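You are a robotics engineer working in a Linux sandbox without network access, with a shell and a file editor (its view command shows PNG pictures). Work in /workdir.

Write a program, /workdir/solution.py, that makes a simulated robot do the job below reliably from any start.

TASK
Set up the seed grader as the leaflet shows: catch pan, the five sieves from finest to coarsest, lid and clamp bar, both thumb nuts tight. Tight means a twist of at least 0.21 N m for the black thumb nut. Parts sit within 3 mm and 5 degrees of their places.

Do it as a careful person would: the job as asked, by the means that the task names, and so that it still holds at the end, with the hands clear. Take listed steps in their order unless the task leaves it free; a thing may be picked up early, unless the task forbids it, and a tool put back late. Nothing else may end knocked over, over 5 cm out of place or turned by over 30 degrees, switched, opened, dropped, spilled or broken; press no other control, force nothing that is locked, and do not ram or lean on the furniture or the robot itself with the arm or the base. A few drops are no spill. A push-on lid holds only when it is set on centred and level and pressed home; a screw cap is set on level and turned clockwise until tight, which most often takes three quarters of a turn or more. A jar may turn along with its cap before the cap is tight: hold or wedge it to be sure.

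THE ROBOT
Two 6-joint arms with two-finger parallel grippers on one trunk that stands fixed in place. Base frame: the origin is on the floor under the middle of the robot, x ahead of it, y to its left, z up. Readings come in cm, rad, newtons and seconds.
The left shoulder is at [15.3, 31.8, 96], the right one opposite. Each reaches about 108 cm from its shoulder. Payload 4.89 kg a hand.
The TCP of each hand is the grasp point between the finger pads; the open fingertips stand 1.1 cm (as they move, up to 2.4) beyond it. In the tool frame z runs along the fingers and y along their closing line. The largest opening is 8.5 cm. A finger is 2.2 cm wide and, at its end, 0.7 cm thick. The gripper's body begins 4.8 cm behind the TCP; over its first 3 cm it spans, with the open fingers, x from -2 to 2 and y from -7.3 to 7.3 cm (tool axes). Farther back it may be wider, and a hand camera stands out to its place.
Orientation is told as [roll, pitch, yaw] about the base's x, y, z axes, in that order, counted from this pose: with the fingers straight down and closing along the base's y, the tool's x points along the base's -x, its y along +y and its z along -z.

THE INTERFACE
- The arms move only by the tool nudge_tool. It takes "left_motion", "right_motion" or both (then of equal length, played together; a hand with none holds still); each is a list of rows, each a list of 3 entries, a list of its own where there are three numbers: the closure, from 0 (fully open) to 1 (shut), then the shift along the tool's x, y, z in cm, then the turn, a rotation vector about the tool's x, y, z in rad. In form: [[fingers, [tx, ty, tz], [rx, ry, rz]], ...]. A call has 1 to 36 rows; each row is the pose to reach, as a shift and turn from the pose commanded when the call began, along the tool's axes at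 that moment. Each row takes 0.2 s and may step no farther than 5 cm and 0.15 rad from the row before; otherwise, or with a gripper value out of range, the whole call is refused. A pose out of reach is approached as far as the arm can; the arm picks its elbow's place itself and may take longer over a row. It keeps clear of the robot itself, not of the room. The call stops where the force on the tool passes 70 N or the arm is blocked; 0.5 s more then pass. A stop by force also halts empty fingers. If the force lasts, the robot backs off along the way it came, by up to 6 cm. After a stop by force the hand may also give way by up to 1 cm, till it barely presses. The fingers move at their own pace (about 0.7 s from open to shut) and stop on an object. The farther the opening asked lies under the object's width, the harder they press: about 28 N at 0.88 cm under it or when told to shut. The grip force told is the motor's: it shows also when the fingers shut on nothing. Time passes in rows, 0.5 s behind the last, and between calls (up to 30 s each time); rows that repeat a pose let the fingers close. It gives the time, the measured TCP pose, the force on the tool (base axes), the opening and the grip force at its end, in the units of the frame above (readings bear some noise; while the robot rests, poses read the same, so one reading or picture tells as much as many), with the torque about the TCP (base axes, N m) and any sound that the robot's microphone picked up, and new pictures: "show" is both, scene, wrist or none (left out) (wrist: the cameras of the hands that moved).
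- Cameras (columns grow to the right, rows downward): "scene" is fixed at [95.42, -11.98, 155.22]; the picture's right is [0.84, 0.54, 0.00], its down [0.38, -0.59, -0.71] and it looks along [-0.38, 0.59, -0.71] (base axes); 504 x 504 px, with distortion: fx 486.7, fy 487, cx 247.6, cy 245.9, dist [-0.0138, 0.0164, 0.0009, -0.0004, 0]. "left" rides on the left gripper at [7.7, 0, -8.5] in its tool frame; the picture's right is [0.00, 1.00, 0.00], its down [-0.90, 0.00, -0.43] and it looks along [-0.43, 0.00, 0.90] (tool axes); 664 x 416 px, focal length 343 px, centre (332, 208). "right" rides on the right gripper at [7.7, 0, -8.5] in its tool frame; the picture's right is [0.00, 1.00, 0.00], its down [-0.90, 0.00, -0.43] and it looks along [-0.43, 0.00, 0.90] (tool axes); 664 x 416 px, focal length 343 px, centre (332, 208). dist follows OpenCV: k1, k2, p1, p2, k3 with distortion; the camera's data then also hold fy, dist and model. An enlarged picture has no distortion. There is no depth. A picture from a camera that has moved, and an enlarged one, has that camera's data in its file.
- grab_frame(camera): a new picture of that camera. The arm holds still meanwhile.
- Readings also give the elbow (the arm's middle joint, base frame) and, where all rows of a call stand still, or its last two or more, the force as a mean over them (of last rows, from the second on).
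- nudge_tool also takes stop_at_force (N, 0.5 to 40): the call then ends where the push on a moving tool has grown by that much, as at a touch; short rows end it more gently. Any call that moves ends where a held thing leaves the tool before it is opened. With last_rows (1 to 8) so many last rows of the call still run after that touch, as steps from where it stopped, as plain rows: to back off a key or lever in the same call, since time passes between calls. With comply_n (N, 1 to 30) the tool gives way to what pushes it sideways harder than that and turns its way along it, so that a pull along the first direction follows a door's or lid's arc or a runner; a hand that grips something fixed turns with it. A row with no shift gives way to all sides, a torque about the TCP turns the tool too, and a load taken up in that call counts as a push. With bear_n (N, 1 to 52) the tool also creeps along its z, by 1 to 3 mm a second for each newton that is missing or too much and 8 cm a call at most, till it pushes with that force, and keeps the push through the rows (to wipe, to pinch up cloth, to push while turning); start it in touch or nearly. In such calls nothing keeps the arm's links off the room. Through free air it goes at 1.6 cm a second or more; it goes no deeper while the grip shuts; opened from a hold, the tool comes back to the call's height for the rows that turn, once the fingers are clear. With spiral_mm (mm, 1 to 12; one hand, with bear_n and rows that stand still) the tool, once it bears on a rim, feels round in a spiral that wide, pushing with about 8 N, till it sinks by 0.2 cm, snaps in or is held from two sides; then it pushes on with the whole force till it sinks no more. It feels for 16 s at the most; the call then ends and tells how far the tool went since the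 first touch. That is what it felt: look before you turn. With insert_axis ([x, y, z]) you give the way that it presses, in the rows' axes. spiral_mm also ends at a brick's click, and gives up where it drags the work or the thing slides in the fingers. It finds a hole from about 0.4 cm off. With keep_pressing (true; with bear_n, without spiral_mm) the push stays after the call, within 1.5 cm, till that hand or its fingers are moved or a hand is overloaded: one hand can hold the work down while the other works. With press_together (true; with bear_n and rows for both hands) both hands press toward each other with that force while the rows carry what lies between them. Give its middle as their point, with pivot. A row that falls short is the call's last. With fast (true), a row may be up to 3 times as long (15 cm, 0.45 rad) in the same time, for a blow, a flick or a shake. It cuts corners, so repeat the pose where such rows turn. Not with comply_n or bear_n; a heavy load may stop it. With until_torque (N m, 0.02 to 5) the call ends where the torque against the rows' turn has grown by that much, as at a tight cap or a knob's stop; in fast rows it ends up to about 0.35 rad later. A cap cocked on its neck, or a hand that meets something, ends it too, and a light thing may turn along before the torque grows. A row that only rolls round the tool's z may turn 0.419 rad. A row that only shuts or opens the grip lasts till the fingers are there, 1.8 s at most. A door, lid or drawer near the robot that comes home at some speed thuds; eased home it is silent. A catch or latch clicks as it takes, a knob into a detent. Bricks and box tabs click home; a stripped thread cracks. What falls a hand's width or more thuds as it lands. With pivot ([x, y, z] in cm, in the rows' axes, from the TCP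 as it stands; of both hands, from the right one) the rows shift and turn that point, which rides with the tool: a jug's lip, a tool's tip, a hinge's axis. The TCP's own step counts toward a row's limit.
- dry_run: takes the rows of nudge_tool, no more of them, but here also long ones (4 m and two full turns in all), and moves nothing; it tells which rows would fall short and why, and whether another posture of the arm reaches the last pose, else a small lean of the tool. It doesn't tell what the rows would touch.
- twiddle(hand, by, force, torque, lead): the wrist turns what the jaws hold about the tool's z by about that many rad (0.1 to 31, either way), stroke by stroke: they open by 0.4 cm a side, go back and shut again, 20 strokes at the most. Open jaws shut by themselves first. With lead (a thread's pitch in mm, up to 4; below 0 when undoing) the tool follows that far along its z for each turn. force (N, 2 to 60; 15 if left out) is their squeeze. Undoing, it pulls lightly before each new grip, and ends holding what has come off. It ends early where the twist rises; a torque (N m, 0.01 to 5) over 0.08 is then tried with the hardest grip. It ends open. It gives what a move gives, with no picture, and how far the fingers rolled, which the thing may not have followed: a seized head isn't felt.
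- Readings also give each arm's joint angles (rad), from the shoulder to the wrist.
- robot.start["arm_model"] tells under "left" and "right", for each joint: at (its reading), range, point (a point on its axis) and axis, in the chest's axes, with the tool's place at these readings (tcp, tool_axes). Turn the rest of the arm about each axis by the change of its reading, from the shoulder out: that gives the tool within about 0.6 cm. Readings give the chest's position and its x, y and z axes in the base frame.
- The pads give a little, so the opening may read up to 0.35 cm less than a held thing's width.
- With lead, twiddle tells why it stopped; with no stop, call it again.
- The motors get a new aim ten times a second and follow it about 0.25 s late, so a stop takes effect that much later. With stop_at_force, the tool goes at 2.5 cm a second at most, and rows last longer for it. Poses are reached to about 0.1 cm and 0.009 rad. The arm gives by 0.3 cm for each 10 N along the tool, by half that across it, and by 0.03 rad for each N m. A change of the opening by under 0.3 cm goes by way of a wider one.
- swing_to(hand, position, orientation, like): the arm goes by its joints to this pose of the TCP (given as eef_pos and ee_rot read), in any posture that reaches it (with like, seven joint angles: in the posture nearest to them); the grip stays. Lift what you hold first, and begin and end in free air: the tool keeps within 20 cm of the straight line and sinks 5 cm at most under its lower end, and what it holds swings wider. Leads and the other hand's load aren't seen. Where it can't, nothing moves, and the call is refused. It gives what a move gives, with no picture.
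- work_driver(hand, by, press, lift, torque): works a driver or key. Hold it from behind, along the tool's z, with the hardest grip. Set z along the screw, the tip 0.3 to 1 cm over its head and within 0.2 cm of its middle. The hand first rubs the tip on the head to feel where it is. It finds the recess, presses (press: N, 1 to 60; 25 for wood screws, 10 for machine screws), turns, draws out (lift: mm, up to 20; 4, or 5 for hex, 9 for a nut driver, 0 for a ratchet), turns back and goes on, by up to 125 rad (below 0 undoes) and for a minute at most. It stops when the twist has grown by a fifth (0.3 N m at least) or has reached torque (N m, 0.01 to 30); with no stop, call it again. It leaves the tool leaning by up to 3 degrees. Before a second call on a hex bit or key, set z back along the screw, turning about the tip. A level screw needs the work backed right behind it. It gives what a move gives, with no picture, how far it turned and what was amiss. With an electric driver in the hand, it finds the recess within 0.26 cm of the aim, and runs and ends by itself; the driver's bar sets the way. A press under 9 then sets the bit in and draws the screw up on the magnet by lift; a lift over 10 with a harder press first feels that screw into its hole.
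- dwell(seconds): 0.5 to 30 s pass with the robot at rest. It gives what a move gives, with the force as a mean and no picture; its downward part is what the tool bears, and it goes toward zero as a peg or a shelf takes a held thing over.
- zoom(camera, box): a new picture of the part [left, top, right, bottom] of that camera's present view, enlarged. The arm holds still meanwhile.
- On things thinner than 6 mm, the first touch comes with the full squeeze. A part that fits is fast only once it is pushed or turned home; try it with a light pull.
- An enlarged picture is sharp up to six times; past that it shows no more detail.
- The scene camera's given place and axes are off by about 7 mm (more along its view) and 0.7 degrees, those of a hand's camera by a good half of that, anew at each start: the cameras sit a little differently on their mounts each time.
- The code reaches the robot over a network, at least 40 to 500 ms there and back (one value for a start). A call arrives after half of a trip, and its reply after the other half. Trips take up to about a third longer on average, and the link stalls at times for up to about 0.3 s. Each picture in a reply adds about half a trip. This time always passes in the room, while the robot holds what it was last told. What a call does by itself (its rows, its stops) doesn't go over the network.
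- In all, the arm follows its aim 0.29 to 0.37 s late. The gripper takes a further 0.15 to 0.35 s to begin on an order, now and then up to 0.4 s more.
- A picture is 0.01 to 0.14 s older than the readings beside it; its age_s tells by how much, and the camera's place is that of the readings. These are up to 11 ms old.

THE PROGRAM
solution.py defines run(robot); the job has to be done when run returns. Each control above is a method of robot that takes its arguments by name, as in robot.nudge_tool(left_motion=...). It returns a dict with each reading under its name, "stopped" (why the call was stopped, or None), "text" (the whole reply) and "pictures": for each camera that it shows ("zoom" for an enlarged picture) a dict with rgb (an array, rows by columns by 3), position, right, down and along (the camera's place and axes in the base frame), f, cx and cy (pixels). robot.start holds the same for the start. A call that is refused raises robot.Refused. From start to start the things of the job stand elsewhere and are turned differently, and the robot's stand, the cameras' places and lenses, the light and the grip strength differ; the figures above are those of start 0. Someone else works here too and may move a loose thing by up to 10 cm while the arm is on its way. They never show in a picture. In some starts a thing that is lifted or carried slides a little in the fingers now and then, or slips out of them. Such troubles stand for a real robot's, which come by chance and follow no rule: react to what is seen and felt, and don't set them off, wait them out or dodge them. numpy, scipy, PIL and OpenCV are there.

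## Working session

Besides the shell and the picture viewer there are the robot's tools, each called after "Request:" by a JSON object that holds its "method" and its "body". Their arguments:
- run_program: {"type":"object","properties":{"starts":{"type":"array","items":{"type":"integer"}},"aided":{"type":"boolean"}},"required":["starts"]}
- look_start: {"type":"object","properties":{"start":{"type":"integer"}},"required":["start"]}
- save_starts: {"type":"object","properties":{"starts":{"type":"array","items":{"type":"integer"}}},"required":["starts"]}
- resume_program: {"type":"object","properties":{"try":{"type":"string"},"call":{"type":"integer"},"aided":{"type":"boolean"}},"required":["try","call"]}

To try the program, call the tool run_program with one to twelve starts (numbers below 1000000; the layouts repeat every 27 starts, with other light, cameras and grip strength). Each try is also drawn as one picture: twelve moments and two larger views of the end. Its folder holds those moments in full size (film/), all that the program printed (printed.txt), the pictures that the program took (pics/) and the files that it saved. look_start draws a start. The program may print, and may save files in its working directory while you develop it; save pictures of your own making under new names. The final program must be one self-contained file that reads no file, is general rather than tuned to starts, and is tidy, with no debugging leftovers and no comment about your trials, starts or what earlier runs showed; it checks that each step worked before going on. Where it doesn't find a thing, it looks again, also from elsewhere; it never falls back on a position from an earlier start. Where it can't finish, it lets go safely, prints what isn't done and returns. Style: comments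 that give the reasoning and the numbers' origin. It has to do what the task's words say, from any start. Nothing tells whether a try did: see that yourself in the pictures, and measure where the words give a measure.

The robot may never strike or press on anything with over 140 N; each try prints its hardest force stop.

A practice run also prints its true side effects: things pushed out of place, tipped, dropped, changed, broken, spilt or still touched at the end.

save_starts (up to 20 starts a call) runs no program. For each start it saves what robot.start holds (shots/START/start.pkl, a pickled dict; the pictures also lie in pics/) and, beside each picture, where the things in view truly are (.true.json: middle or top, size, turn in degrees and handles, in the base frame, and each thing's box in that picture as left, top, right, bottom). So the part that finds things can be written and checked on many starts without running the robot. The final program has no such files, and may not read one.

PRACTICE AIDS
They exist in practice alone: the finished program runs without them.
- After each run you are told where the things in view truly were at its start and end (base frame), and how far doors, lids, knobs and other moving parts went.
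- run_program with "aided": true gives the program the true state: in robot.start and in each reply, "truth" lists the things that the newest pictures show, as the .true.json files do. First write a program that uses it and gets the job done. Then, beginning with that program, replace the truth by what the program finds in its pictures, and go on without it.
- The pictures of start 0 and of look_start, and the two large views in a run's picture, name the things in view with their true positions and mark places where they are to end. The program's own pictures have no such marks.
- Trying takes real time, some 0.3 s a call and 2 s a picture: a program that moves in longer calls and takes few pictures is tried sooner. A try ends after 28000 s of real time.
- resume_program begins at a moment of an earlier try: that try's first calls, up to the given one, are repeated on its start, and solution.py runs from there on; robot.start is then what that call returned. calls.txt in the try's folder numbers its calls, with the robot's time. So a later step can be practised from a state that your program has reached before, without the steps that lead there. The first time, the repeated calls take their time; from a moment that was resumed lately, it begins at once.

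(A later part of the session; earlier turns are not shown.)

View /tmp/a.png

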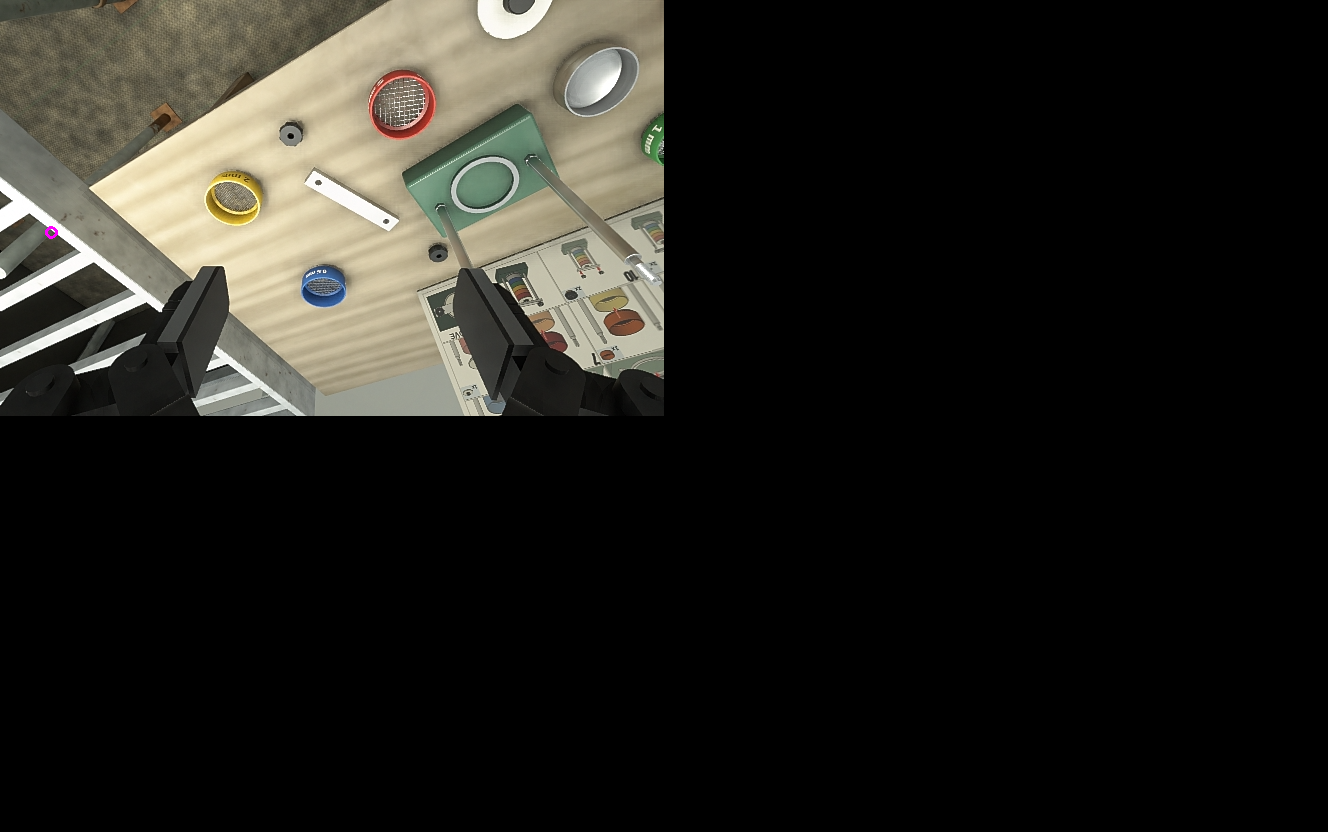

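```bash
cd /workdir && cat build.sh && wc -l src/* && cat src/10_head* src/20_kin*
```

```text
#!/bin/sh
cd /workdir; if [ "$1" = final ]; then cat src/*.py > solution.py; else cat src/*.py dev/debug.py $1 > solution.py; fi; python3 -m py_compile solution.py; python3 -m pyflakes solution.py 2>/dev/null | head; wc -l solution.py
    98 src/10_head.py
   268 src/20_kin.py
   166 src/30_hand.py
   318 src/40_plan.py
   258 src/50_see.py
   190 src/60_find.py
   120 src/65_fallen.py
   188 src/70_eyes.py
   470 src/80_job.py
  2076 total
"""Sets up the seed grader: catch pan, five sieves, lid, clamp bar and two thumb nuts.

Lengths are in cm, angles in rad, forces in N.  A pose is [x, y, z, roll, pitch, yaw] of the
TCP, as the robot reads it.  Pitch leans the hand about the fingers' closing line, so the pads
stay upright and a part can be held level by a leaning hand.  That matters, because the stand
is often too far away for a hand that points straight down.
"""
from collections import namedtuple
from contextlib import suppress
from functools import lru_cache
from itertools import combinations, islice

import cv2
import numpy as np
from scipy.optimize import least_squares
from scipy.sparse.csgraph import dijkstra
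from scipy.spatial.transform import Rotation

# ------------------------------------------------------------------------------------------
# The grader's sizes, measured in enlarged pictures and by touch
# ------------------------------------------------------------------------------------------
TABLE = 74.0                    # height of the bench top
BASE_HALF = (8.5, 5.75)         # the stand's base, along and across the line of its rods
BASE_TOP = TABLE + 4.4
ROD_OFFSET = 6.2                # from the stand's middle; the bar's holes match
ROD_RADIUS = 0.6
ROD_TOP = TABLE + 25.2
THREAD_RADIUS, THREAD_LENGTH = 0.4, 2.5
THREAD_START = ROD_TOP - 0.65   # a nut slides down this far before its thread takes
NUT_HOME = TABLE + 23.75        # and is tight here, on the bar
BAR_HALF = (7.8, 1.3)
LEAFLET_WIDTH, LEAFLET_HEIGHT, LEAFLET_LEAN = 42.0, 26.5, 0.52
NESTING = 0.6                   # a sieve's foot goes this deep into the dish below

# radius: half the outline; width: where it is gripped; low: the pads stay this far above the
# part's underside, clear of the bench, of the rim it nests in, or of the lid's plate.
Shape = namedtuple('Shape', 'radius height width low')
DISH = Shape(3.9, 3.2, 7.8, 0.95)
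LID = Shape(3.9, 2.4, 2.7, 1.1)
BAR = Shape(7.9, 1.2, 2.6, 0.2)
NUT = Shape(1.6, 1.9, 3.2, 0.5)
STAND = Shape(10.3, 5.0, 11.5, 0.0)

# In the leaflet's order; the meshes are 0.5, 1, 2, 3 and 5 mm.  level: the height of the seated
# part's underside; rod: which rod it goes on, 0 for the middle.
Part = namedtuple('Part', 'shape level rod')
PARTS = {name: Part(DISH, BASE_TOP + index * (DISH.height - NESTING), 0)
         for index, name in enumerate(('catch pan', 'blue sieve', 'green sieve', 'yellow sieve',
                                       'orange sieve', 'red sieve'))}
PARTS.update({'lid': Part(LID, TABLE + 20.0, 0), 'clamp bar': Part(BAR, TABLE + 22.6, 0),
              'first nut': Part(NUT, THREAD_START, 1), 'second nut': Part(NUT, THREAD_START, -1)})
NUTS = [name for name, part in PARTS.items() if part.shape is NUT]

HOVER = 1.2                     # a part is brought in this high, in case it slides in the fingers
LOOK_LIFT = 6.5                 # a part is looked at from this far above its holding pose

UP = np.array([0.0, 0.0, 1.0])


class Trouble(Exception):
    """A step did not work out; the message says what was seen or felt."""


def heading(angle):
    """Level unit vector(s) at that angle from the base's x."""
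    angle = np.asarray(angle, float)
    return np.stack([np.cos(angle), np.sin(angle), np.zeros_like(angle)], -1)


def bearing(vector):
    return np.arctan2(vector[1], vector[0])


def wrap(angle, period=2 * np.pi):
    return (angle + period / 2) % period - period / 2


def norm(v):
    return np.linalg.norm(v, axis=-1)


def unit(v):
    return v / np.maximum(norm(v), 1e-9)[..., None]


def dot(a, b):
    return (a * b).sum(-1)


def turned(vector):
    return Rotation.from_rotvec(vector).as_matrix()


def grid(*axes):
    """All combinations of the given values, one to a row."""
    return np.stack(np.meshgrid(*axes, indexing='ij'), -1).reshape(-1, len(axes)).astype(float)


# ------------------------------------------------------------------------------------------
# The robot's shape and reach
# ------------------------------------------------------------------------------------------
# Link lengths as robot.start["arm_model"] gives them.
SIDES = {'left': 1.0, 'right': -1.0}
UPPER_ARM, FOREARM, WRIST_ASIDE, WRIST_LINK, WRIST_TO_TCP = 42.5, 39.2, 13.4, 10.0, 24.2
ROLL_LIMIT = 2.93               # the last joint stops at 3.05
SPARE_REACH = 0.35              # keeps the elbow bent by 0.18 rad, off its singular posture
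FULL_GAP = 8.5
FINGERS_DOWN = np.diag([-1.0, 1.0, -1.0])


def shoulder(side):
    return np.array([6.0, 42.0 * SIDES[side], 96.0])


def parking(side):
    """Where an idle hand waits: drawn in before its shoulder, higher than all on the bench."""
    return np.append(shoulder(side) + (38.0, 0.0, 16.0), np.zeros(3))


def tool_axes(poses):
    """The tool's x, y and z as columns."""
    return Rotation.from_euler('xyz', np.asarray(poses)[..., 3:]).as_matrix() @ FINGERS_DOWN


def shifted(poses, by):
    by = np.asarray(by, float)
    return np.asarray(poses, float) + np.concatenate([by, np.zeros_like(by)], -1)


Posture = namedtuple('Posture', 'spare roll yaw joints')


def posture(side, poses):
    """Inverse kinematics with the elbow up and the wrist outward, as the arms stand at first.

    Gives the reach to spare, the last joint's angle, the yaw counted on the way that this
    joint can go, and the corners of the arm from the elbow to the tool's flange.
    """
    poses = np.atleast_2d(poses)
    sign, origin, axes = SIDES[side], shoulder(side), tool_axes(poses)
    tool_x, tool_z = axes[:, :, 0], axes[:, :, 2]
    wrist = poses[:, :3] - WRIST_TO_TCP * tool_z - origin
    pan = (np.arctan2(wrist[:, 1], wrist[:, 0])
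           + sign * np.arcsin(np.minimum(WRIST_ASIDE / norm(wrist[:, :2]), 1.0)))
    ahead, aside = heading(pan), heading(pan + np.pi / 2)
    link = unit(np.cross(tool_z, aside))
    bend = wrist - WRIST_LINK * link
    out, up = dot(bend, ahead), bend[:, 2]
    span = np.hypot(out, up)
    rise = np.arctan2(up, out) + np.arccos(np.clip(
        (UPPER_ARM ** 2 + span ** 2 - FOREARM ** 2) / (2 * UPPER_ARM * span), -1, 1))
    elbow = UPPER_ARM * (np.cos(rise)[:, None] * ahead + np.sin(rise)[:, None] * UP)
    roll = np.arctan2(dot(np.cross(link, tool_x), tool_z), -dot(link, tool_x))
    # The joint housings stand out 2 cm beyond the points where their axes cross.
    joints = np.stack([elbow, bend + sign * WRIST_ASIDE * aside,
                       bend + sign * (WRIST_ASIDE + 2) * aside, bend, bend - 2 * link,
                       wrist + link, wrist + 10 * tool_z], 1) + origin
    # Nearer than 22 cm to the shoulder's axis the hand would meet the upper arm.
    spare = np.minimum(UPPER_ARM + FOREARM - span, out - 22.0)
    return Posture(spare, roll, pan + roll + wrap(poses[:, 5] - pan - roll), joints)


def linkage_angle(gap):
    """The fingers swing on 5.75 cm links; this gives tips 1.1 to 2.4 cm beyond the TCP."""
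    return np.arccos((gap / 2 - 0.57) / 5.75)


def fingertip(gap):
    return 5.75 * np.sin(linkage_angle(gap)) - 3.31


def balls(centres, radius):
    centres = np.reshape(centres, (-1, 3))
    return np.column_stack([centres, np.full(len(centres), radius)])


@lru_cache(maxsize=None)
def gripper_balls(gap):
    """The gripper as balls (x, y, z, radius) in the tool frame, drawn from its pictures."""
    y, tip, swing = gap / 2, fingertip(gap), linkage_angle(gap) - 1.005
    crank = (3.06 + 3.18 * np.cos(swing), -8.31 + 3.18 * np.sin(swing))
    members = [((y + 0.35, tip - 0.35), (y + 0.35, tip - 3.4), 0.75, 0.35),    # pad
               ((y + 1.0, tip - 1.0), (y + 2.8, tip - 4.8), 0.4, 0.35),        # its back
               ((y + 2.55, tip - 5.05), crank, 0.8, 0.65),                     # outer link
               ((y + 0.75, tip - 4.4), (1.3, -7.7), 1.35, 0.65)]               # inner link
    parts = [balls(np.linspace((sx * x, sy * a[0], a[1]), (sx * x, sy * b[0], b[1]), 7), radius)
             for a, b, x, radius in members for sx in (-1, 1) for sy in (-1, 1)]
    parts += [balls(grid([0], [-3.6, -1.2, 1.2, 3.6], [-8.0]), 1.7),           # body
              balls(grid([0], [-1, 1], [-6.3]), 1.6),
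              balls(grid([0], [0], [-10.8, -13.0]), 3.9),
              balls(grid([-4.5], [-0.9, 0.9], [-11.3, -10.1, -9.0]), 1.2),     # box on its back
              balls(grid([8.1], [-0.5, 0.5], [-9.9]), 1.9),                    # camera
              balls([(4.5, 0, -11.7), (6.0, 0, -11.0)], 1.1)]                  # its stalk
    return np.vstack(parts)


def part_balls(shape, at, axes):
    """A part's outer wall as balls, given the middle of its underside and its axes."""
    if shape is BAR:
        centres = grid(np.linspace(-7.3, 7.3, 15), [-0.8, 0.8], [0.6])
    else:
        rim = heading(np.arange(24) * np.pi / 12) * (shape.radius - 0.55)
        centres = np.vstack([rim + z * UP for z in np.linspace(0.6, shape.height - 0.6, 3)])
    return balls(at + centres @ axes.T, 0.65)


def half_height(shape, axes):
    """How far a part with these axes reaches above and below its middle."""
    ahead, aside, up = np.moveaxis(abs(axes[..., 2, :]), -1, 0)
    if shape is BAR:
        return BAR_HALF[0] * ahead + BAR_HALF[1] * aside + shape.height / 2 * up
    return shape.radius * np.hypot(ahead, aside) + shape.height / 2 * up


def robot_balls(side, poses, tool):
    """Centres (poses x balls x 3) and radii of an arm that carries the balls `tool`."""
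    poses = np.atleast_2d(poses)
    joints = posture(side, poses).joints
    arm = np.concatenate([np.linspace(joints[:, i], joints[:, i + 1], count + 1, axis=1)[:, 1:]
                          for i, count in enumerate((12, 1, 5, 1, 4, 3))], 1)
    hand = poses[:, None, :3] + tool[:, :3] @ tool_axes(poses).transpose(0, 2, 1)
    # The links are 4 to 4.4 cm in radius; the rest covers the arm model's 0.6 cm.
    radii = np.concatenate([np.full(arm.shape[1] - 3, 5.2), np.full(3, 4.2), tool[:, 3]])
    return np.concatenate([arm, hand], 1), radii


class Room:
    """What an arm has to keep clear of, as upright cylinders and boxes."""

    def __init__(self):
        self.cylinders, self.boxes = [], []

    def add_cylinder(self, at, radius, top, bottom=TABLE):
        self.cylinders.append((at[0], at[1], radius, top, bottom))

    def add_box(self, centre, axes, half):
        self.boxes.append(tuple(np.asarray(a, np.float32) for a in (centre, axes, half)))

    def add_block(self, at, yaw, half, top, bottom=TABLE):
        self.add_box((at[0], at[1], (top + bottom) / 2), turned(yaw * UP),
                     (*half, (top - bottom) / 2))

    def distance(self, points):
        """From each point to the nearest obstacle; 0 within one."""
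        points = np.asarray(points, np.float32)
        x, y, z = np.moveaxis(points, -1, 0).copy()
        least = np.full(x.shape, 1e4, np.float32)
        for cx, cy, radius, top, bottom in np.array(self.cylinders, np.float32):
            beside = np.maximum(np.sqrt((x - cx) ** 2 + (y - cy) ** 2) - radius, 0)
            beyond = np.maximum(np.maximum(z - top, bottom - z), 0)
            least = np.minimum(least, beside ** 2 + beyond ** 2)
        for centre, axes, half in self.boxes:
            least = np.minimum(least, sum(
                np.maximum(abs(x * a[0] + y * a[1] + z * a[2] - centre @ a) - h, 0) ** 2
                for a, h in zip(axes.T, half)))
        return np.sqrt(least)

    def clearance(self, side, poses, tool):
        """Free room round the arm at each pose; -9 where it can't take the pose."""
        poses = np.atleast_2d(poses)
        arm = posture(side, poses)
        can = (arm.spare > SPARE_REACH) & (abs(arm.roll) < ROLL_LIMIT)
        result = np.full(len(poses), -9.0)
        if can.any():
            centres, radii = robot_balls(side, poses[can], tool)
            # The bench's height is well known, so the fingertips may come close to it.
            over_bench = 10 * (centres[..., 2] - radii - TABLE)
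            # The other arm is parked: it lies within 14 cm of the line back from its hand.
            ahead, aside, _ = np.moveaxis(centres - parking(side)[:3] * (1, -1, 1), -1, 0)
            other_arm = np.hypot(ahead.clip(0), aside) - 14.0
            free = np.minimum(self.distance(centres), other_arm) - radii
            result[can] = np.minimum(free, over_bench).min(1)
        return result


# ------------------------------------------------------------------------------------------
# Ways through the room
# ------------------------------------------------------------------------------------------
FREE = 1.5                      # clearance of quick moves; tighter places are crept through
OPEN_AIR = 2.6                  # more than the gripper has anywhere between the rods
CRUISE = TABLE + 9.0            # lowest TCP on a way: what it holds passes over small things
POSE_WEIGHTS = np.array([1, 1, 1, 15, 15, 6.0])     # cm that a rad counts for in a way's length


def between(a, b, step, turn):
    """Poses from a (left out) to b, at most `step` and `turn` apart."""
    count = max(norm(b[:3] - a[:3]) / step, abs(b[3:] - a[3:]).sum() / turn, 1)
    return np.linspace(a, b, int(np.ceil(count)) + 1)[1:]


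def way_out(clearance, pose):
    """Corners of a way from a tight place, such as between the rods, to open air, or None.

    Straight rays are sent out, in place and turn at once, as far as they keep a given clearance
    or at least get no tighter.  If none gets out, longer ones start from the most promising ends.
    """
    here = clearance(pose)[0]
    if here >= OPEN_AIR:
        return [pose]
    random = np.random.default_rng(0)
    plain = shifted(np.zeros(6), [UP, *heading(np.arange(36) * np.pi / 18)])
    for least in (1.2, 0.8, 0.5, 0.3, 0.15):
        ways, widest = [[pose]], np.array([here])
        for length in (12, 22, 32, 35, 35, 35):
            parent = random.integers(len(ways), size=300)
            ends, widest = np.array([way[-1] for way in ways])[parent], widest[parent]
            steps = random.normal(size=ends.shape) * random.choice([0.1, 1], ends.shape)
            steps[:, 2], steps[:, 3], steps[:len(plain)] = abs(steps[:, 2]), 0, plain
            steps = 0.6 * unit(steps) / POSE_WEIGHTS
            alive, merit = np.arange(len(ends)), np.full(len(ends), -np.inf)
            while len(alive):
                room = clearance(ends[alive] + steps[alive])
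                passable = room >= np.clip(widest[alive] - 0.1, -2, least)
                alive, room = alive[passable], room[passable]
                ends[alive] += steps[alive]
                if (room >= OPEN_AIR).any():
                    best = alive[room.argmax()]
                    return ways[parent[best]] + [ends[best]]
                gone = norm((ends[alive] - pose) * POSE_WEIGHTS)
                merit[alive], widest[alive] = room + 0.15 * gone, np.maximum(widest[alive], room)
                alive = alive[gone < length]
            best = np.argsort(-merit)[:25]
            ways, widest = [ways[parent[i]] + [ends[i]] for i in best], widest[best]
    return None


def find_way(side, clearance, start, goal, toll):
    """Corners of a short free way between two poses in free air, or None.

    A lazy roadmap: the cheapest chain through some trial poses is checked, its first blocked
    leg is struck out, and so on.  `toll` gives the cost of a cm at each place.
    """
    random = np.random.default_rng(0)
    for count, spread in ((60, 7.0), (160, 14.0)):
        lifts = [shifted(end, up * UP + back * unit((shoulder(side) - end[:3]) * (1, 1, 0)))
                 for end in (start, goal) for up in (0, 4, 9, 16, 24) for back in (0, 8, 16)
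                 if up or back]
        trials = start + random.random((count, 1)) * (goal - start)
        trials += random.normal(size=(count, 6)) * spread * (1, 1, 1, 0, 0.02, 0.03)
        feet = shifted(goal, (9 + spread) * heading(np.arange(8) * np.pi / 4) - goal[2] * UP)
        trials = np.vstack([lifts, feet, trials])
        trials[:, 2] = np.maximum(trials[:, 2], CRUISE)
        nodes = np.vstack([start, goal, trials[clearance(trials) >= FREE + 0.5]])
        nodes[:, 5] = posture(side, nodes).yaw
        legs = nodes[None] - nodes[:, None]
        tolls = np.mean([toll(nodes[:, None, :3] + t * legs[..., :3]) for t in (0.2, 0.5, 0.8)], 0)
        cost = norm(legs * POSE_WEIGHTS) * tolls + 3.0
        free = set()
        for _ in range(1200):
            total, before = dijkstra(cost, indices=0, return_predecessors=True)
            if not np.isfinite(total[1]):
                break
            chain = [1]
            while chain[0]:
                chain.insert(0, before[chain[0]])
            for a, b in zip(chain, chain[1:]):
                if (a, b) not in free:
                    if clearance(between(nodes[a], nodes[b], 1.5, 0.08)).min() < FREE - 0.1:
                        cost[a, b] = cost[b, a] = np.inf
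                        break
                    free.add((a, b))
            else:
                return list(nodes[chain[1:]])
    return None
```

```bash
cd /workdir && cat src/30_hand* src/40_plan*
```

```text
# ------------------------------------------------------------------------------------------
# Moving one hand
# ------------------------------------------------------------------------------------------
# A part in the fingers: its width there, and the middle of its underside and its axes in the
# tool frame.
Load = namedtuple('Load', 'name width at axes')
SQUEEZE = 1.0                   # an opening this far under a part's width gives the full grip
SPARE_GAP = 1.4                 # and one this far over it lets the fingers pass

# How a part is held: by which hand, at what pitch, and how far the TCP is ahead of and above the
# middle of its underside.  A cant leans the hand sideways too, pads and all.
Grip = namedtuple('Grip', 'side pitch offset height cant', defaults=[0.0])


class Slip(Trouble):
    def __init__(self, name, at):
        super().__init__(f'the {name} slipped out of the fingers')
        self.name, self.at = name, at


class Hand:
    """One arm.  Rows count from the commanded pose, so that pose is kept in `aim`.

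    The true pose strays from the aim while the arm moves: by 0.05 cm when it creeps, by up to
    0.5 cm when it is quick.  So every move that has to be exact ends in slow rows.
    """

    def __init__(self, robot, side):
        self.robot, self.side = robot, side
        self.reply = robot.start
        self.aim = self.pose
        self.opening = FULL_GAP
        self.load = None

    def read(self, name):
        return np.array(self.reply[f'{self.side}_{name}'], float)

    @property
    def pose(self):
        pose = np.concatenate([self.read('eef_pos'), self.read('ee_rot')])
        pose[5] = posture(self.side, pose).yaw[0]
        return pose

    @property
    def gap(self):
        return float(self.read('finger_gap'))

    def balls(self):
        """The gripper and what it holds, in the tool frame."""
        if self.load is None:
            return gripper_balls(self.opening)
        name, width, at, axes = self.load
        return np.vstack([gripper_balls(width), part_balls(PARTS[name].shape, at, axes)])

    def note_load(self, name, at, axes):
        tool = tool_axes(self.pose)
        self.load = Load(name, self.opening + SQUEEZE, (at - self.pose[:3]) @ tool, tool.T @ axes)

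    def load_at(self, pose):
        """Where the load is, and its axes, with the hand at that pose."""
        return pose[:3] + tool_axes(pose) @ self.load.at, tool_axes(pose) @ self.load.axes

    def bringing(self, at, yaw):
        """The pose that has the load level at `at`."""
        up = FINGERS_DOWN @ self.load.axes[:, 2]
        pose = np.array([0, 0, 0, 0, -np.arctan2(up[0], up[2]), yaw])
        return shifted(pose, at - self.load_at(pose)[0])

    def grip(self):
        pose = self.bringing(np.zeros(3), 0.0)
        return Grip(self.side, pose[4], pose[0], pose[2])

    def landing(self):
        """The grip that brings the load to the bench most nearly upright.

        The hand can lean till its camera or its back is 1 cm above the bench, or its fingertips
        0.3 cm.  The load may drop the last 0.5 cm.
        """
        shape, tool = PARTS[self.load.name].shape, gripper_balls(self.load.width)
        for pitch in np.linspace(self.grip().pitch, 0, 60):
            pose = np.array([0, 0, 0, 0, pitch, 0])
            at, axes = self.load_at(pose)
            foot = at + shape.height / 2 * axes[:, 2] - half_height(shape, axes) * UP
            lowest = min(tool[:, :3] @ tool_axes(pose)[2] - tool[:, 3] - 0.08 * norm(tool[:, :3]))
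            if lowest > foot[2] - 0.5:
                break
        return Grip(self.side, pitch, -foot[0], -min(lowest, foot[2]))

    def play(self, poses, **options):
        """Runs the poses as rows; tells why the robot stopped early, or None."""
        # A call takes 36 rows, and a rotation vector flips at half a turn.
        calls = np.ceil(max(len(poses) / 36, abs(poses[-1][5] - self.aim[5]) / 2.8))
        for part in np.array_split(np.array(poses), calls):
            axes = tool_axes(self.aim)
            shifts = (part[:, :3] - self.aim[:3]) @ axes
            turns = Rotation.from_matrix(axes.T @ tool_axes(part)).as_rotvec()
            closure = float(np.clip(1 - self.opening / FULL_GAP, 0, 1))
            rows = [[closure, shift.tolist(), turn.tolist()] for shift, turn in zip(shifts, turns)]
            self.reply = self.robot.nudge_tool(**{f'{self.side}_motion': rows}, **options)
            why = self.reply['stopped']
            if why is None and norm((self.pose - part[-1]) * POSE_WEIGHTS) > 2:
                why = 'short of its goal'
            if why is None:
                self.aim = part[-1].copy()
            elif "row's line" in why:
                # After a stop that was asked for, the aim is that point of the way which the
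                # tool got to.  After any other it is the measured pose.
                ends = np.vstack([self.aim, part])
                way = np.linspace(ends[:-1], ends[1:], 100).reshape(-1, 6)
                self.aim = way[norm((way - self.pose) * POSE_WEIGHTS).argmin()]
            else:
                self.aim = self.pose
            if self.load and self.gap < self.load.width - SQUEEZE / 2:
                slip, self.load = Slip(self.load.name, self.load_at(self.pose)[0]), None
                raise slip
            if why:
                return why
        return None

    def rest(self, rows=1):
        self.play([self.aim] * rows)

    def twist(self):
        """How hard the hand turns what it holds, clockwise seen from above, in N m."""
        return self.read('wrist_torque')[2]

    def ease(self):
        """Gives way till nothing pushes; the arm yields 0.015 cm to the newton, 0.03 lengthwise."""
        if norm(self.read('force')) > 2:
            self.rest(2)
            tool = tool_axes(self.aim)
            give = tool @ (self.read('mean force') @ tool * (0.015, 0.015, 0.03))
            self.play([shifted(self.aim, give.clip(-0.5, 0.5))])

    def fingers(self, opening):
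        opening, self.opening = self.opening, min(opening, FULL_GAP)
        if opening != self.opening:
            self.rest()

    def trim(self, trust):
        """Draws the record of the commanded pose, which is never told, toward the measured one.

        The wrist may rest 0.009 rad off for good, and that would bend every long move.
        """
        self.aim = self.aim + trust * (self.pose - self.aim) * np.repeat([0.5, 0.08], 3)

    def glide(self, goal):
        """A quick straight move through free air that starts and ends gently."""
        count = len(between(self.aim, goal, 1.9, 0.085)) + 1
        eased = (1 - np.cos(np.linspace(0, np.pi, count + 1)[1:])) / 2
        why = self.play(self.aim + eased[:, None] * (goal - self.aim))
        if why:
            raise Trouble(f'the {self.side} arm was {why}')
        self.trim(0.5)

    def creep(self, goal, force, step=0.4, turn=0.06):
        """A slow straight move that ends at a push of `force`; tells whether it did."""
        if self.play(between(self.aim, goal, step, turn), stop_at_force=force):
            return True
        self.trim(1.0)
        return False

    def creep_to_height(self, height, force, step=0.4):
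        return self.creep(shifted(self.aim, (height - self.aim[2]) * UP), force, step)


# ------------------------------------------------------------------------------------------
# The bench as far as it is known, and how to take hold of what lies on it
# ------------------------------------------------------------------------------------------
# Where a part lies or is to go: the middle of its underside, and its heading.
Place = namedtuple('Place', 'at yaw')

# Below -30 degrees the camera, then under the hand, would sweep things off the bench.
PITCHES = np.radians([-30, -25, -20, *range(-16, 17, 2), 20, 25, 30, 35, 40, 45, 50])
LEANS = np.radians(np.arange(-45, 61, 5))       # all that keep the hand off a bare bench
CANT = 0.21                     # at more, the higher pad would pass over the 1.2 cm bar


def open_gap(shape):
    return min(shape.width + SPARE_GAP, FULL_GAP)


def grip_height(shape, pitch):
    """The TCP's height above a part's underside that puts the pads' lowest corner at `low`."""
    return shape.low + fingertip(shape.width) * np.cos(pitch) + 0.95 * abs(np.sin(pitch))


def clear_lift(name, axes):
    """A lift that takes the pads off a fallen part, or that part off the rods."""
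    return half_height(PARTS[name].shape, axes) + ROD_TOP - PARTS['clamp bar'].level


def holding(at, pitch, offset, height, cant, yaw):
    """Poses of a hand that holds a part level at `at`."""
    pitch, offset, height, cant, yaw = np.broadcast_arrays(pitch, offset, height, cant, yaw)
    up = np.cos(cant)[..., None] * UP + np.sin(cant)[..., None] * heading(yaw - np.pi / 2)
    tcp = at + offset[..., None] * heading(yaw) + height[..., None] * up
    turns = Rotation.from_euler('yxz', np.stack([pitch, cant, yaw], -1).reshape(-1, 3))
    return np.concatenate([tcp, turns.as_euler('xyz').reshape(tcp.shape)], -1)


def yaws_at(shape, place, step):
    """The pads must lie along the bar's sides; round parts may be taken from any side."""
    return place.yaw + np.radians(np.arange(0, 360, 180 if shape is BAR else step))


def merits(room, side, shape, poses, lifts):
    """How good these holding poses are: mostly their clearance, up to 1.5 cm.

    The hand also has to rise from them by each of `lifts`.  A stretched arm and a wrist near
    its stop count against a pose, as they leave no room for corrections.
    """
    flat = poses.reshape(-1, 6)
    merit = np.full(len(flat), 1.5)
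    for lift in lifts:
        good = merit > 0
        if good.any():
            merit[good] = np.minimum(merit[good], room.clearance(
                side, shifted(flat[good], lift * UP), gripper_balls(open_gap(shape))))
    arm = posture(side, shifted(flat, max(lifts) * UP))
    ease = (1 - 0.12 * np.clip(2.5 - arm.spare, 0, 3) - 0.01 * abs(arm.roll)
            - 0.5 * np.maximum(abs(arm.roll) - 2.6, 0) - 0.1 * abs(flat[:, 4]))
    return np.where(merit > 0, merit * ease, -1.0).reshape(poses.shape[:-1])


def longest_stroke(merit):
    """Count and last index of the longest run of usable yaws, which go once round."""
    best, run = (0, 0), 0
    for index, usable in enumerate(np.tile(merit > 0.45, 2)):
        run = run + 1 if usable else 0
        best = max(best, (min(run, len(merit)), index % len(merit)))
    return best


class Site:
    """A place to take a part from or to bring it to, with the room that a hand has there.

    depth: how far the part goes into a rim or down a rod; lifts: the lowest and highest that the
    hand gets there, counted from its holding pose; step: degrees between the yaws tried.
    """

    def __init__(self, room, shape, place, depth, lifts, step, screwed=False):
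        self.room, self.shape, self.place, self.depth = room, shape, place, depth
        self.lifts, self.step, self.screwed = lifts, step, screwed

    def rate(self, grips):
        """The merit of each grip at its best yaw; a nut also needs a good stroke to be turned."""
        yaws = yaws_at(self.shape, self.place, self.step)
        result = np.zeros(len(grips))
        for side in SIDES:
            mine = [i for i, grip in enumerate(grips) if grip.side == side]
            if not mine:
                continue
            numbers = np.array([grips[i][1:] for i in mine])
            poses = holding(self.place.at, *numbers.T[..., None], yaws)
            merit = merits(self.room, side, self.shape, poses, self.lifts)
            result[mine] = merit.max(1)
            if self.screwed:
                stroke = np.array([longest_stroke(row)[0] - 1 for row in merit]) * self.step
                result[mine] = np.minimum(stroke / 115, 1) * 1.5 - 0.5 * abs(poses[:, 0, 4])
        return result

    def options(self, grip):
        poses = holding(self.place.at, *grip[1:], yaws_at(self.shape, self.place, 2))
        poses[:, 5] = posture(grip.side, poses).yaw
        return poses, merits(self.room, grip.side, self.shape, poses, self.lifts)

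    def pose(self, grip, near_yaw):
        """The best holding pose for this grip; of equally good ones that nearest `near_yaw`."""
        poses, merit = self.options(grip)
        best = (merit - 0.02 * abs(poses[:, 5] - near_yaw)).argmax()
        if merit[best] <= 0:
            raise Trouble(f'the {grip.side} hand has no room at {self.place.at.round(1)}')
        return poses[best]

    def stroke(self, grip):
        """The pose from which a nut can be turned clockwise farthest, and how far that is."""
        poses, merit = self.options(grip)
        count, last = longest_stroke(merit)
        if count < 15:
            raise Trouble(f'the {grip.side} hand has no room to turn the nut')
        whole = np.radians(2 * (count - 1))
        angle = min(whole, 4.0)
        return poses[last] - (0, 0, 0, 0, 0, (whole - angle) / 2), angle


def grips_for(shape, sides):
    offsets = (-3.0, 0.0, 3.0) if shape is BAR else (0.0,)
    return [Grip(side, pitch, offset, grip_height(shape, pitch))
            for side in sides for pitch in PITCHES for offset in offsets]


def best_grip(grips, here, there):
    """Merit and grip that suit two sites best, given their ratings.

    Off its middle the bar is held less surely.  With the camera under a leaning hand, the held
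    part is seen edge on.
    """
    merit = 0.85 * np.minimum(here, there) + 0.15 * np.maximum(here, there)
    merit -= [0.06 * abs(grip.offset) + 0.5 * max(-0.25 - grip.pitch, 0) for grip in grips]
    merit[np.minimum(here, there) <= 0] = -np.inf
    return merit.max(), grips[merit.argmax()]


class Bench:
    """Where everything is, as last seen."""

    def __init__(self):
        self.stand = None           # Place
        self.loose = {}             # name: Place, of the parts that lie on the bench
        self.fitted = {}            # name: height of the underside, of the parts on the stand
        self.tall = []              # the box round the leaflet, once it is found
        self.area = []              # outline of where things were found: surely bench top

    def rod(self, which):
        return self.stand.at * (1, 1, 0) + which * ROD_OFFSET * heading(self.stand.yaw)

    def seat(self, name):
        """Where the part is, or is to be put, on the stand."""
        part = PARTS[name]
        return Place(self.rod(part.rod) + self.fitted.get(name, part.level) * UP, self.stand.yaw)

    def room(self, without=(), stack=True):
        room = Room()
        if not len(self.area):      # before the first look the leaflet may be anywhere
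            room.add_cylinder((0, 0), 200.0, TABLE + LEAFLET_HEIGHT)
        if self.stand is None:
            return room
        # The pads come within 0.95 cm of the base by design; 0.5 cm less keeps that from
        # hiding how near they are to the rods.
        room.add_block(*self.stand, BASE_HALF, BASE_TOP if stack else BASE_TOP - 0.5)
        for which in (-1, 1):
            room.add_cylinder(self.rod(which), ROD_RADIUS, ROD_TOP - THREAD_LENGTH)
            if which not in without:
                room.add_cylinder(self.rod(which), THREAD_RADIUS, ROD_TOP)
        places = dict(self.loose)
        if stack:
            places.update({name: self.seat(name) for name in self.fitted})
        for name, (at, yaw) in places.items():
            shape = PARTS[name].shape
            if name in without:
                continue
            if shape is BAR:
                room.add_block(at, yaw, BAR_HALF, at[2] + shape.height, at[2])
            else:
                room.add_cylinder(at, shape.radius, at[2] + shape.height, at[2])
        for box in self.tall:
            room.add_box(*box)
        return room

    def widen_area(self):
        points = [*self.area, *(place.at[:2] for place in (self.stand, *self.loose.values()))]
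        self.area = cv2.convexHull(np.float32(points))[:, 0].astype(float)

    def inset(self, points):
        """How far within the known bench area the points lie."""
        edges = np.roll(self.area, -1, 0) - self.area
        inward = unit(np.stack([-edges[:, 1], edges[:, 0]], -1))
        return (points[..., :2] @ inward.T - dot(self.area, inward)).min(-1)

    def carrying_toll(self, shape, points):
        """A part is best carried low and over bare bench, where a slip does least harm."""
        below = points * (1, 1, 0) + TABLE * UP
        return (1 + (points[..., 2] - CRUISE).clip(0) / 5 + (-self.inset(points)).clip(0, 6)
                + (shape.radius + 1.5 - self.room().distance(below)).clip(0, 2))

    def site_on_bench(self, name, place, step=4):
        return Site(self.room([name]), PARTS[name].shape, place, 0.0, (0, LOOK_LIFT), step)

    def site_on_stand(self, name):
        part, seat = PARTS[name], self.seat(name)
        depth = ROD_TOP - part.level if part.shape in (BAR, NUT) else NESTING
        if part.shape is not NUT:
            return Site(self.room([name], stack=False), part.shape, seat, depth,
                        (0, depth + HOVER), 2)
        screwed = name in self.fitted
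        return Site(self.room([part.rod, name, 'clamp bar']), NUT, seat, depth,
                    (screwed * (NUT_HOME - seat.at[2]), depth + HOVER), 6, screwed)

    def site_for(self, name, spot):
        return self.site_on_bench(name, spot) if spot else self.site_on_stand(name)

    def free_spots(self, name):
        """Up to 14 places, well apart, where the part could be put down with room round it."""
        low, high = self.area.min(0), self.area.max(0)
        points = grid(np.arange(low[0], high[0]), np.arange(low[1], high[1]), [TABLE])
        space = np.minimum(self.room([name]).distance(points) - PARTS[name].shape.radius, 5)
        space = np.minimum(space, self.inset(points)) - 0.02 * norm(points - self.stand.at)
        spots = []
        while len(spots) < 14 and space.max() > 0.5:
            spots.append(points[space.argmax()])
            space[norm(points - spots[-1]) < 5] = 0
        yaws = np.arange(6) * np.pi / 6 if PARTS[name].shape is BAR else [0.0]
        return [Place(at, yaw) for at in spots for yaw in yaws]

    def plan_drag(self, name, grips, least):
        """A canted grip and a spot to drag the part to, both of more merit than `least`, or None.

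        Close beside or behind the stand only a canted hand has room.  Its hold is too poor for
        lifting, but 6 cm along the bench bring the part out into the open.
        """
        shape, (at, yaw) = PARTS[name].shape, self.loose[name]
        site = self.site_on_bench(name, self.loose[name], 2)
        # The cant brings the lower fingertip 0.4 cm down; a dragged bar may be held at its end.
        canted = [Grip(side, pitch, 2 * offset, height + max(0.6 - shape.low, 0.15), cant)
                  for side, pitch, offset, height, _ in grips for cant in (-CANT, CANT)]
        merit = site.rate(canted)
        if merit.max() <= least:
            return None
        grip, best = canted[merit.argmax()], None
        pose, wall = site.pose(grip, 0.0), part_balls(shape, at, turned(yaw * UP))[:, :3]
        for way in heading(np.arange(12) * np.pi / 6):
            shifts = np.arange(7)[:, None] * way
            rooms = (site.room.distance(wall + shifts[:, None]).min(1),
                     site.room.clearance(grip.side, shifted(pose, shifts),
                                         gripper_balls(open_gap(shape))))
            if all(room.min() > min(room[0] - 0.05, 1.0) for room in rooms):
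                spot = Place(at + shifts[-1], yaw)
                merit = self.site_on_bench(name, spot, 16).rate(grips).max()
                if merit > least:
                    least, best = merit, (grip, spot)
        return best

    def plan_righting(self, name, middle, axes, sides):
        """The hand and pose with which to turn a fallen part upright, and the shape it grips.

        The pads have to close along its level diameter; leaning the hand then turns it up.
        """
        shape, up = PARTS[name].shape, axes[:, 2]
        at = middle - shape.height / 2 * up
        waist, floor = (shape.height + shape.low) / 2, at[2] + shape.low
        if up[2] < 0.9:
            floor = TABLE + 0.25
            if shape is LID:            # its plate is as wide as a dish
                waist, shape = NESTING, DISH
        way = axes[:, 0] if shape is BAR else up
        poses = grid([0], [0], [0], [0], LEANS, yaws_at(shape, Place(at, bearing(way)), 6))
        poses = poses[abs(tool_axes(poses)[..., 1] @ up) < 0.3]
        tool = tool_axes(poses)
        # The pads reach 0.9 cm past the part's waist, unless their corners would meet the floor.
        poses[:, :3] = at + waist * up - (fingertip(shape.width) - 0.9) * tool[..., 2]
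        poses[:, 2] = np.maximum(poses[:, 2], floor + grip_height(shape, poses[:, 4]) - shape.low)
        upright = wrap(poses[:, 4] - np.arctan2(heading(poses[:, 5]) @ up, up[2]))
        cost = (4 * abs(tool[..., 1] @ up) + 0.3 * (upright ** 2 + poses[:, 4] ** 2)
                + 3 * abs(upright - upright.clip(LEANS[0], LEANS[-1])))
        lifts = (0, clear_lift(name, axes))
        merit = np.array([merits(self.room([name]), side, shape, poses, lifts) for side in sides])
        if merit.max() <= 0:
            raise Trouble(f'no hand can get at the fallen {name}')
        side, best = divmod((merit * np.exp(-cost)).argmax(), len(poses))
        return sides[side], poses[best], shape

    def plan(self, name, sides, relay_cost):
        """The grip for the part's next move, and a spot to put it down at, if it needs one.

        Where no grip suits both its place on the bench and its seat, the part goes to a spot
        from which it can be taken anew, by the other hand or at another pitch.
        """
        grips = grips_for(PARTS[name].shape, sides)
        start = self.loose[name]
        here = self.site_on_bench(name, start).rate(grips)
        drag = here.max() < 0.4 and self.plan_drag(name, grips, max(here.max(), 0))
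        if drag:
            return drag
        there = self.site_on_stand(name).rate(grips)
        merit, grip = best_grip(grips, here, there)
        best = (merit, grip, None)
        bound = min(best_grip(grips, site, np.full(len(grips), 1.5))[0] for site in (here, there))
        if merit < bound - relay_cost:
            for spot in self.free_spots(name):
                midway = self.site_on_bench(name, spot, 16).rate(grips)
                first, grip = best_grip(grips, here, midway)
                second = best_grip(grips, midway, there)[0]
                detour = (norm(spot.at - start.at) + norm(spot.at - self.stand.at)
                          - norm(start.at - self.stand.at))
                merit = 0.9 * min(first, second) + 0.1 * max(first, second)
                merit -= relay_cost + 0.003 * detour
                if min(first, second) > 0 and merit > best[0]:
                    best = (merit, grip, spot)
        if best[0] == -np.inf:
            raise Trouble(f'no hand can get at the {name}')
        return best[1:]
```

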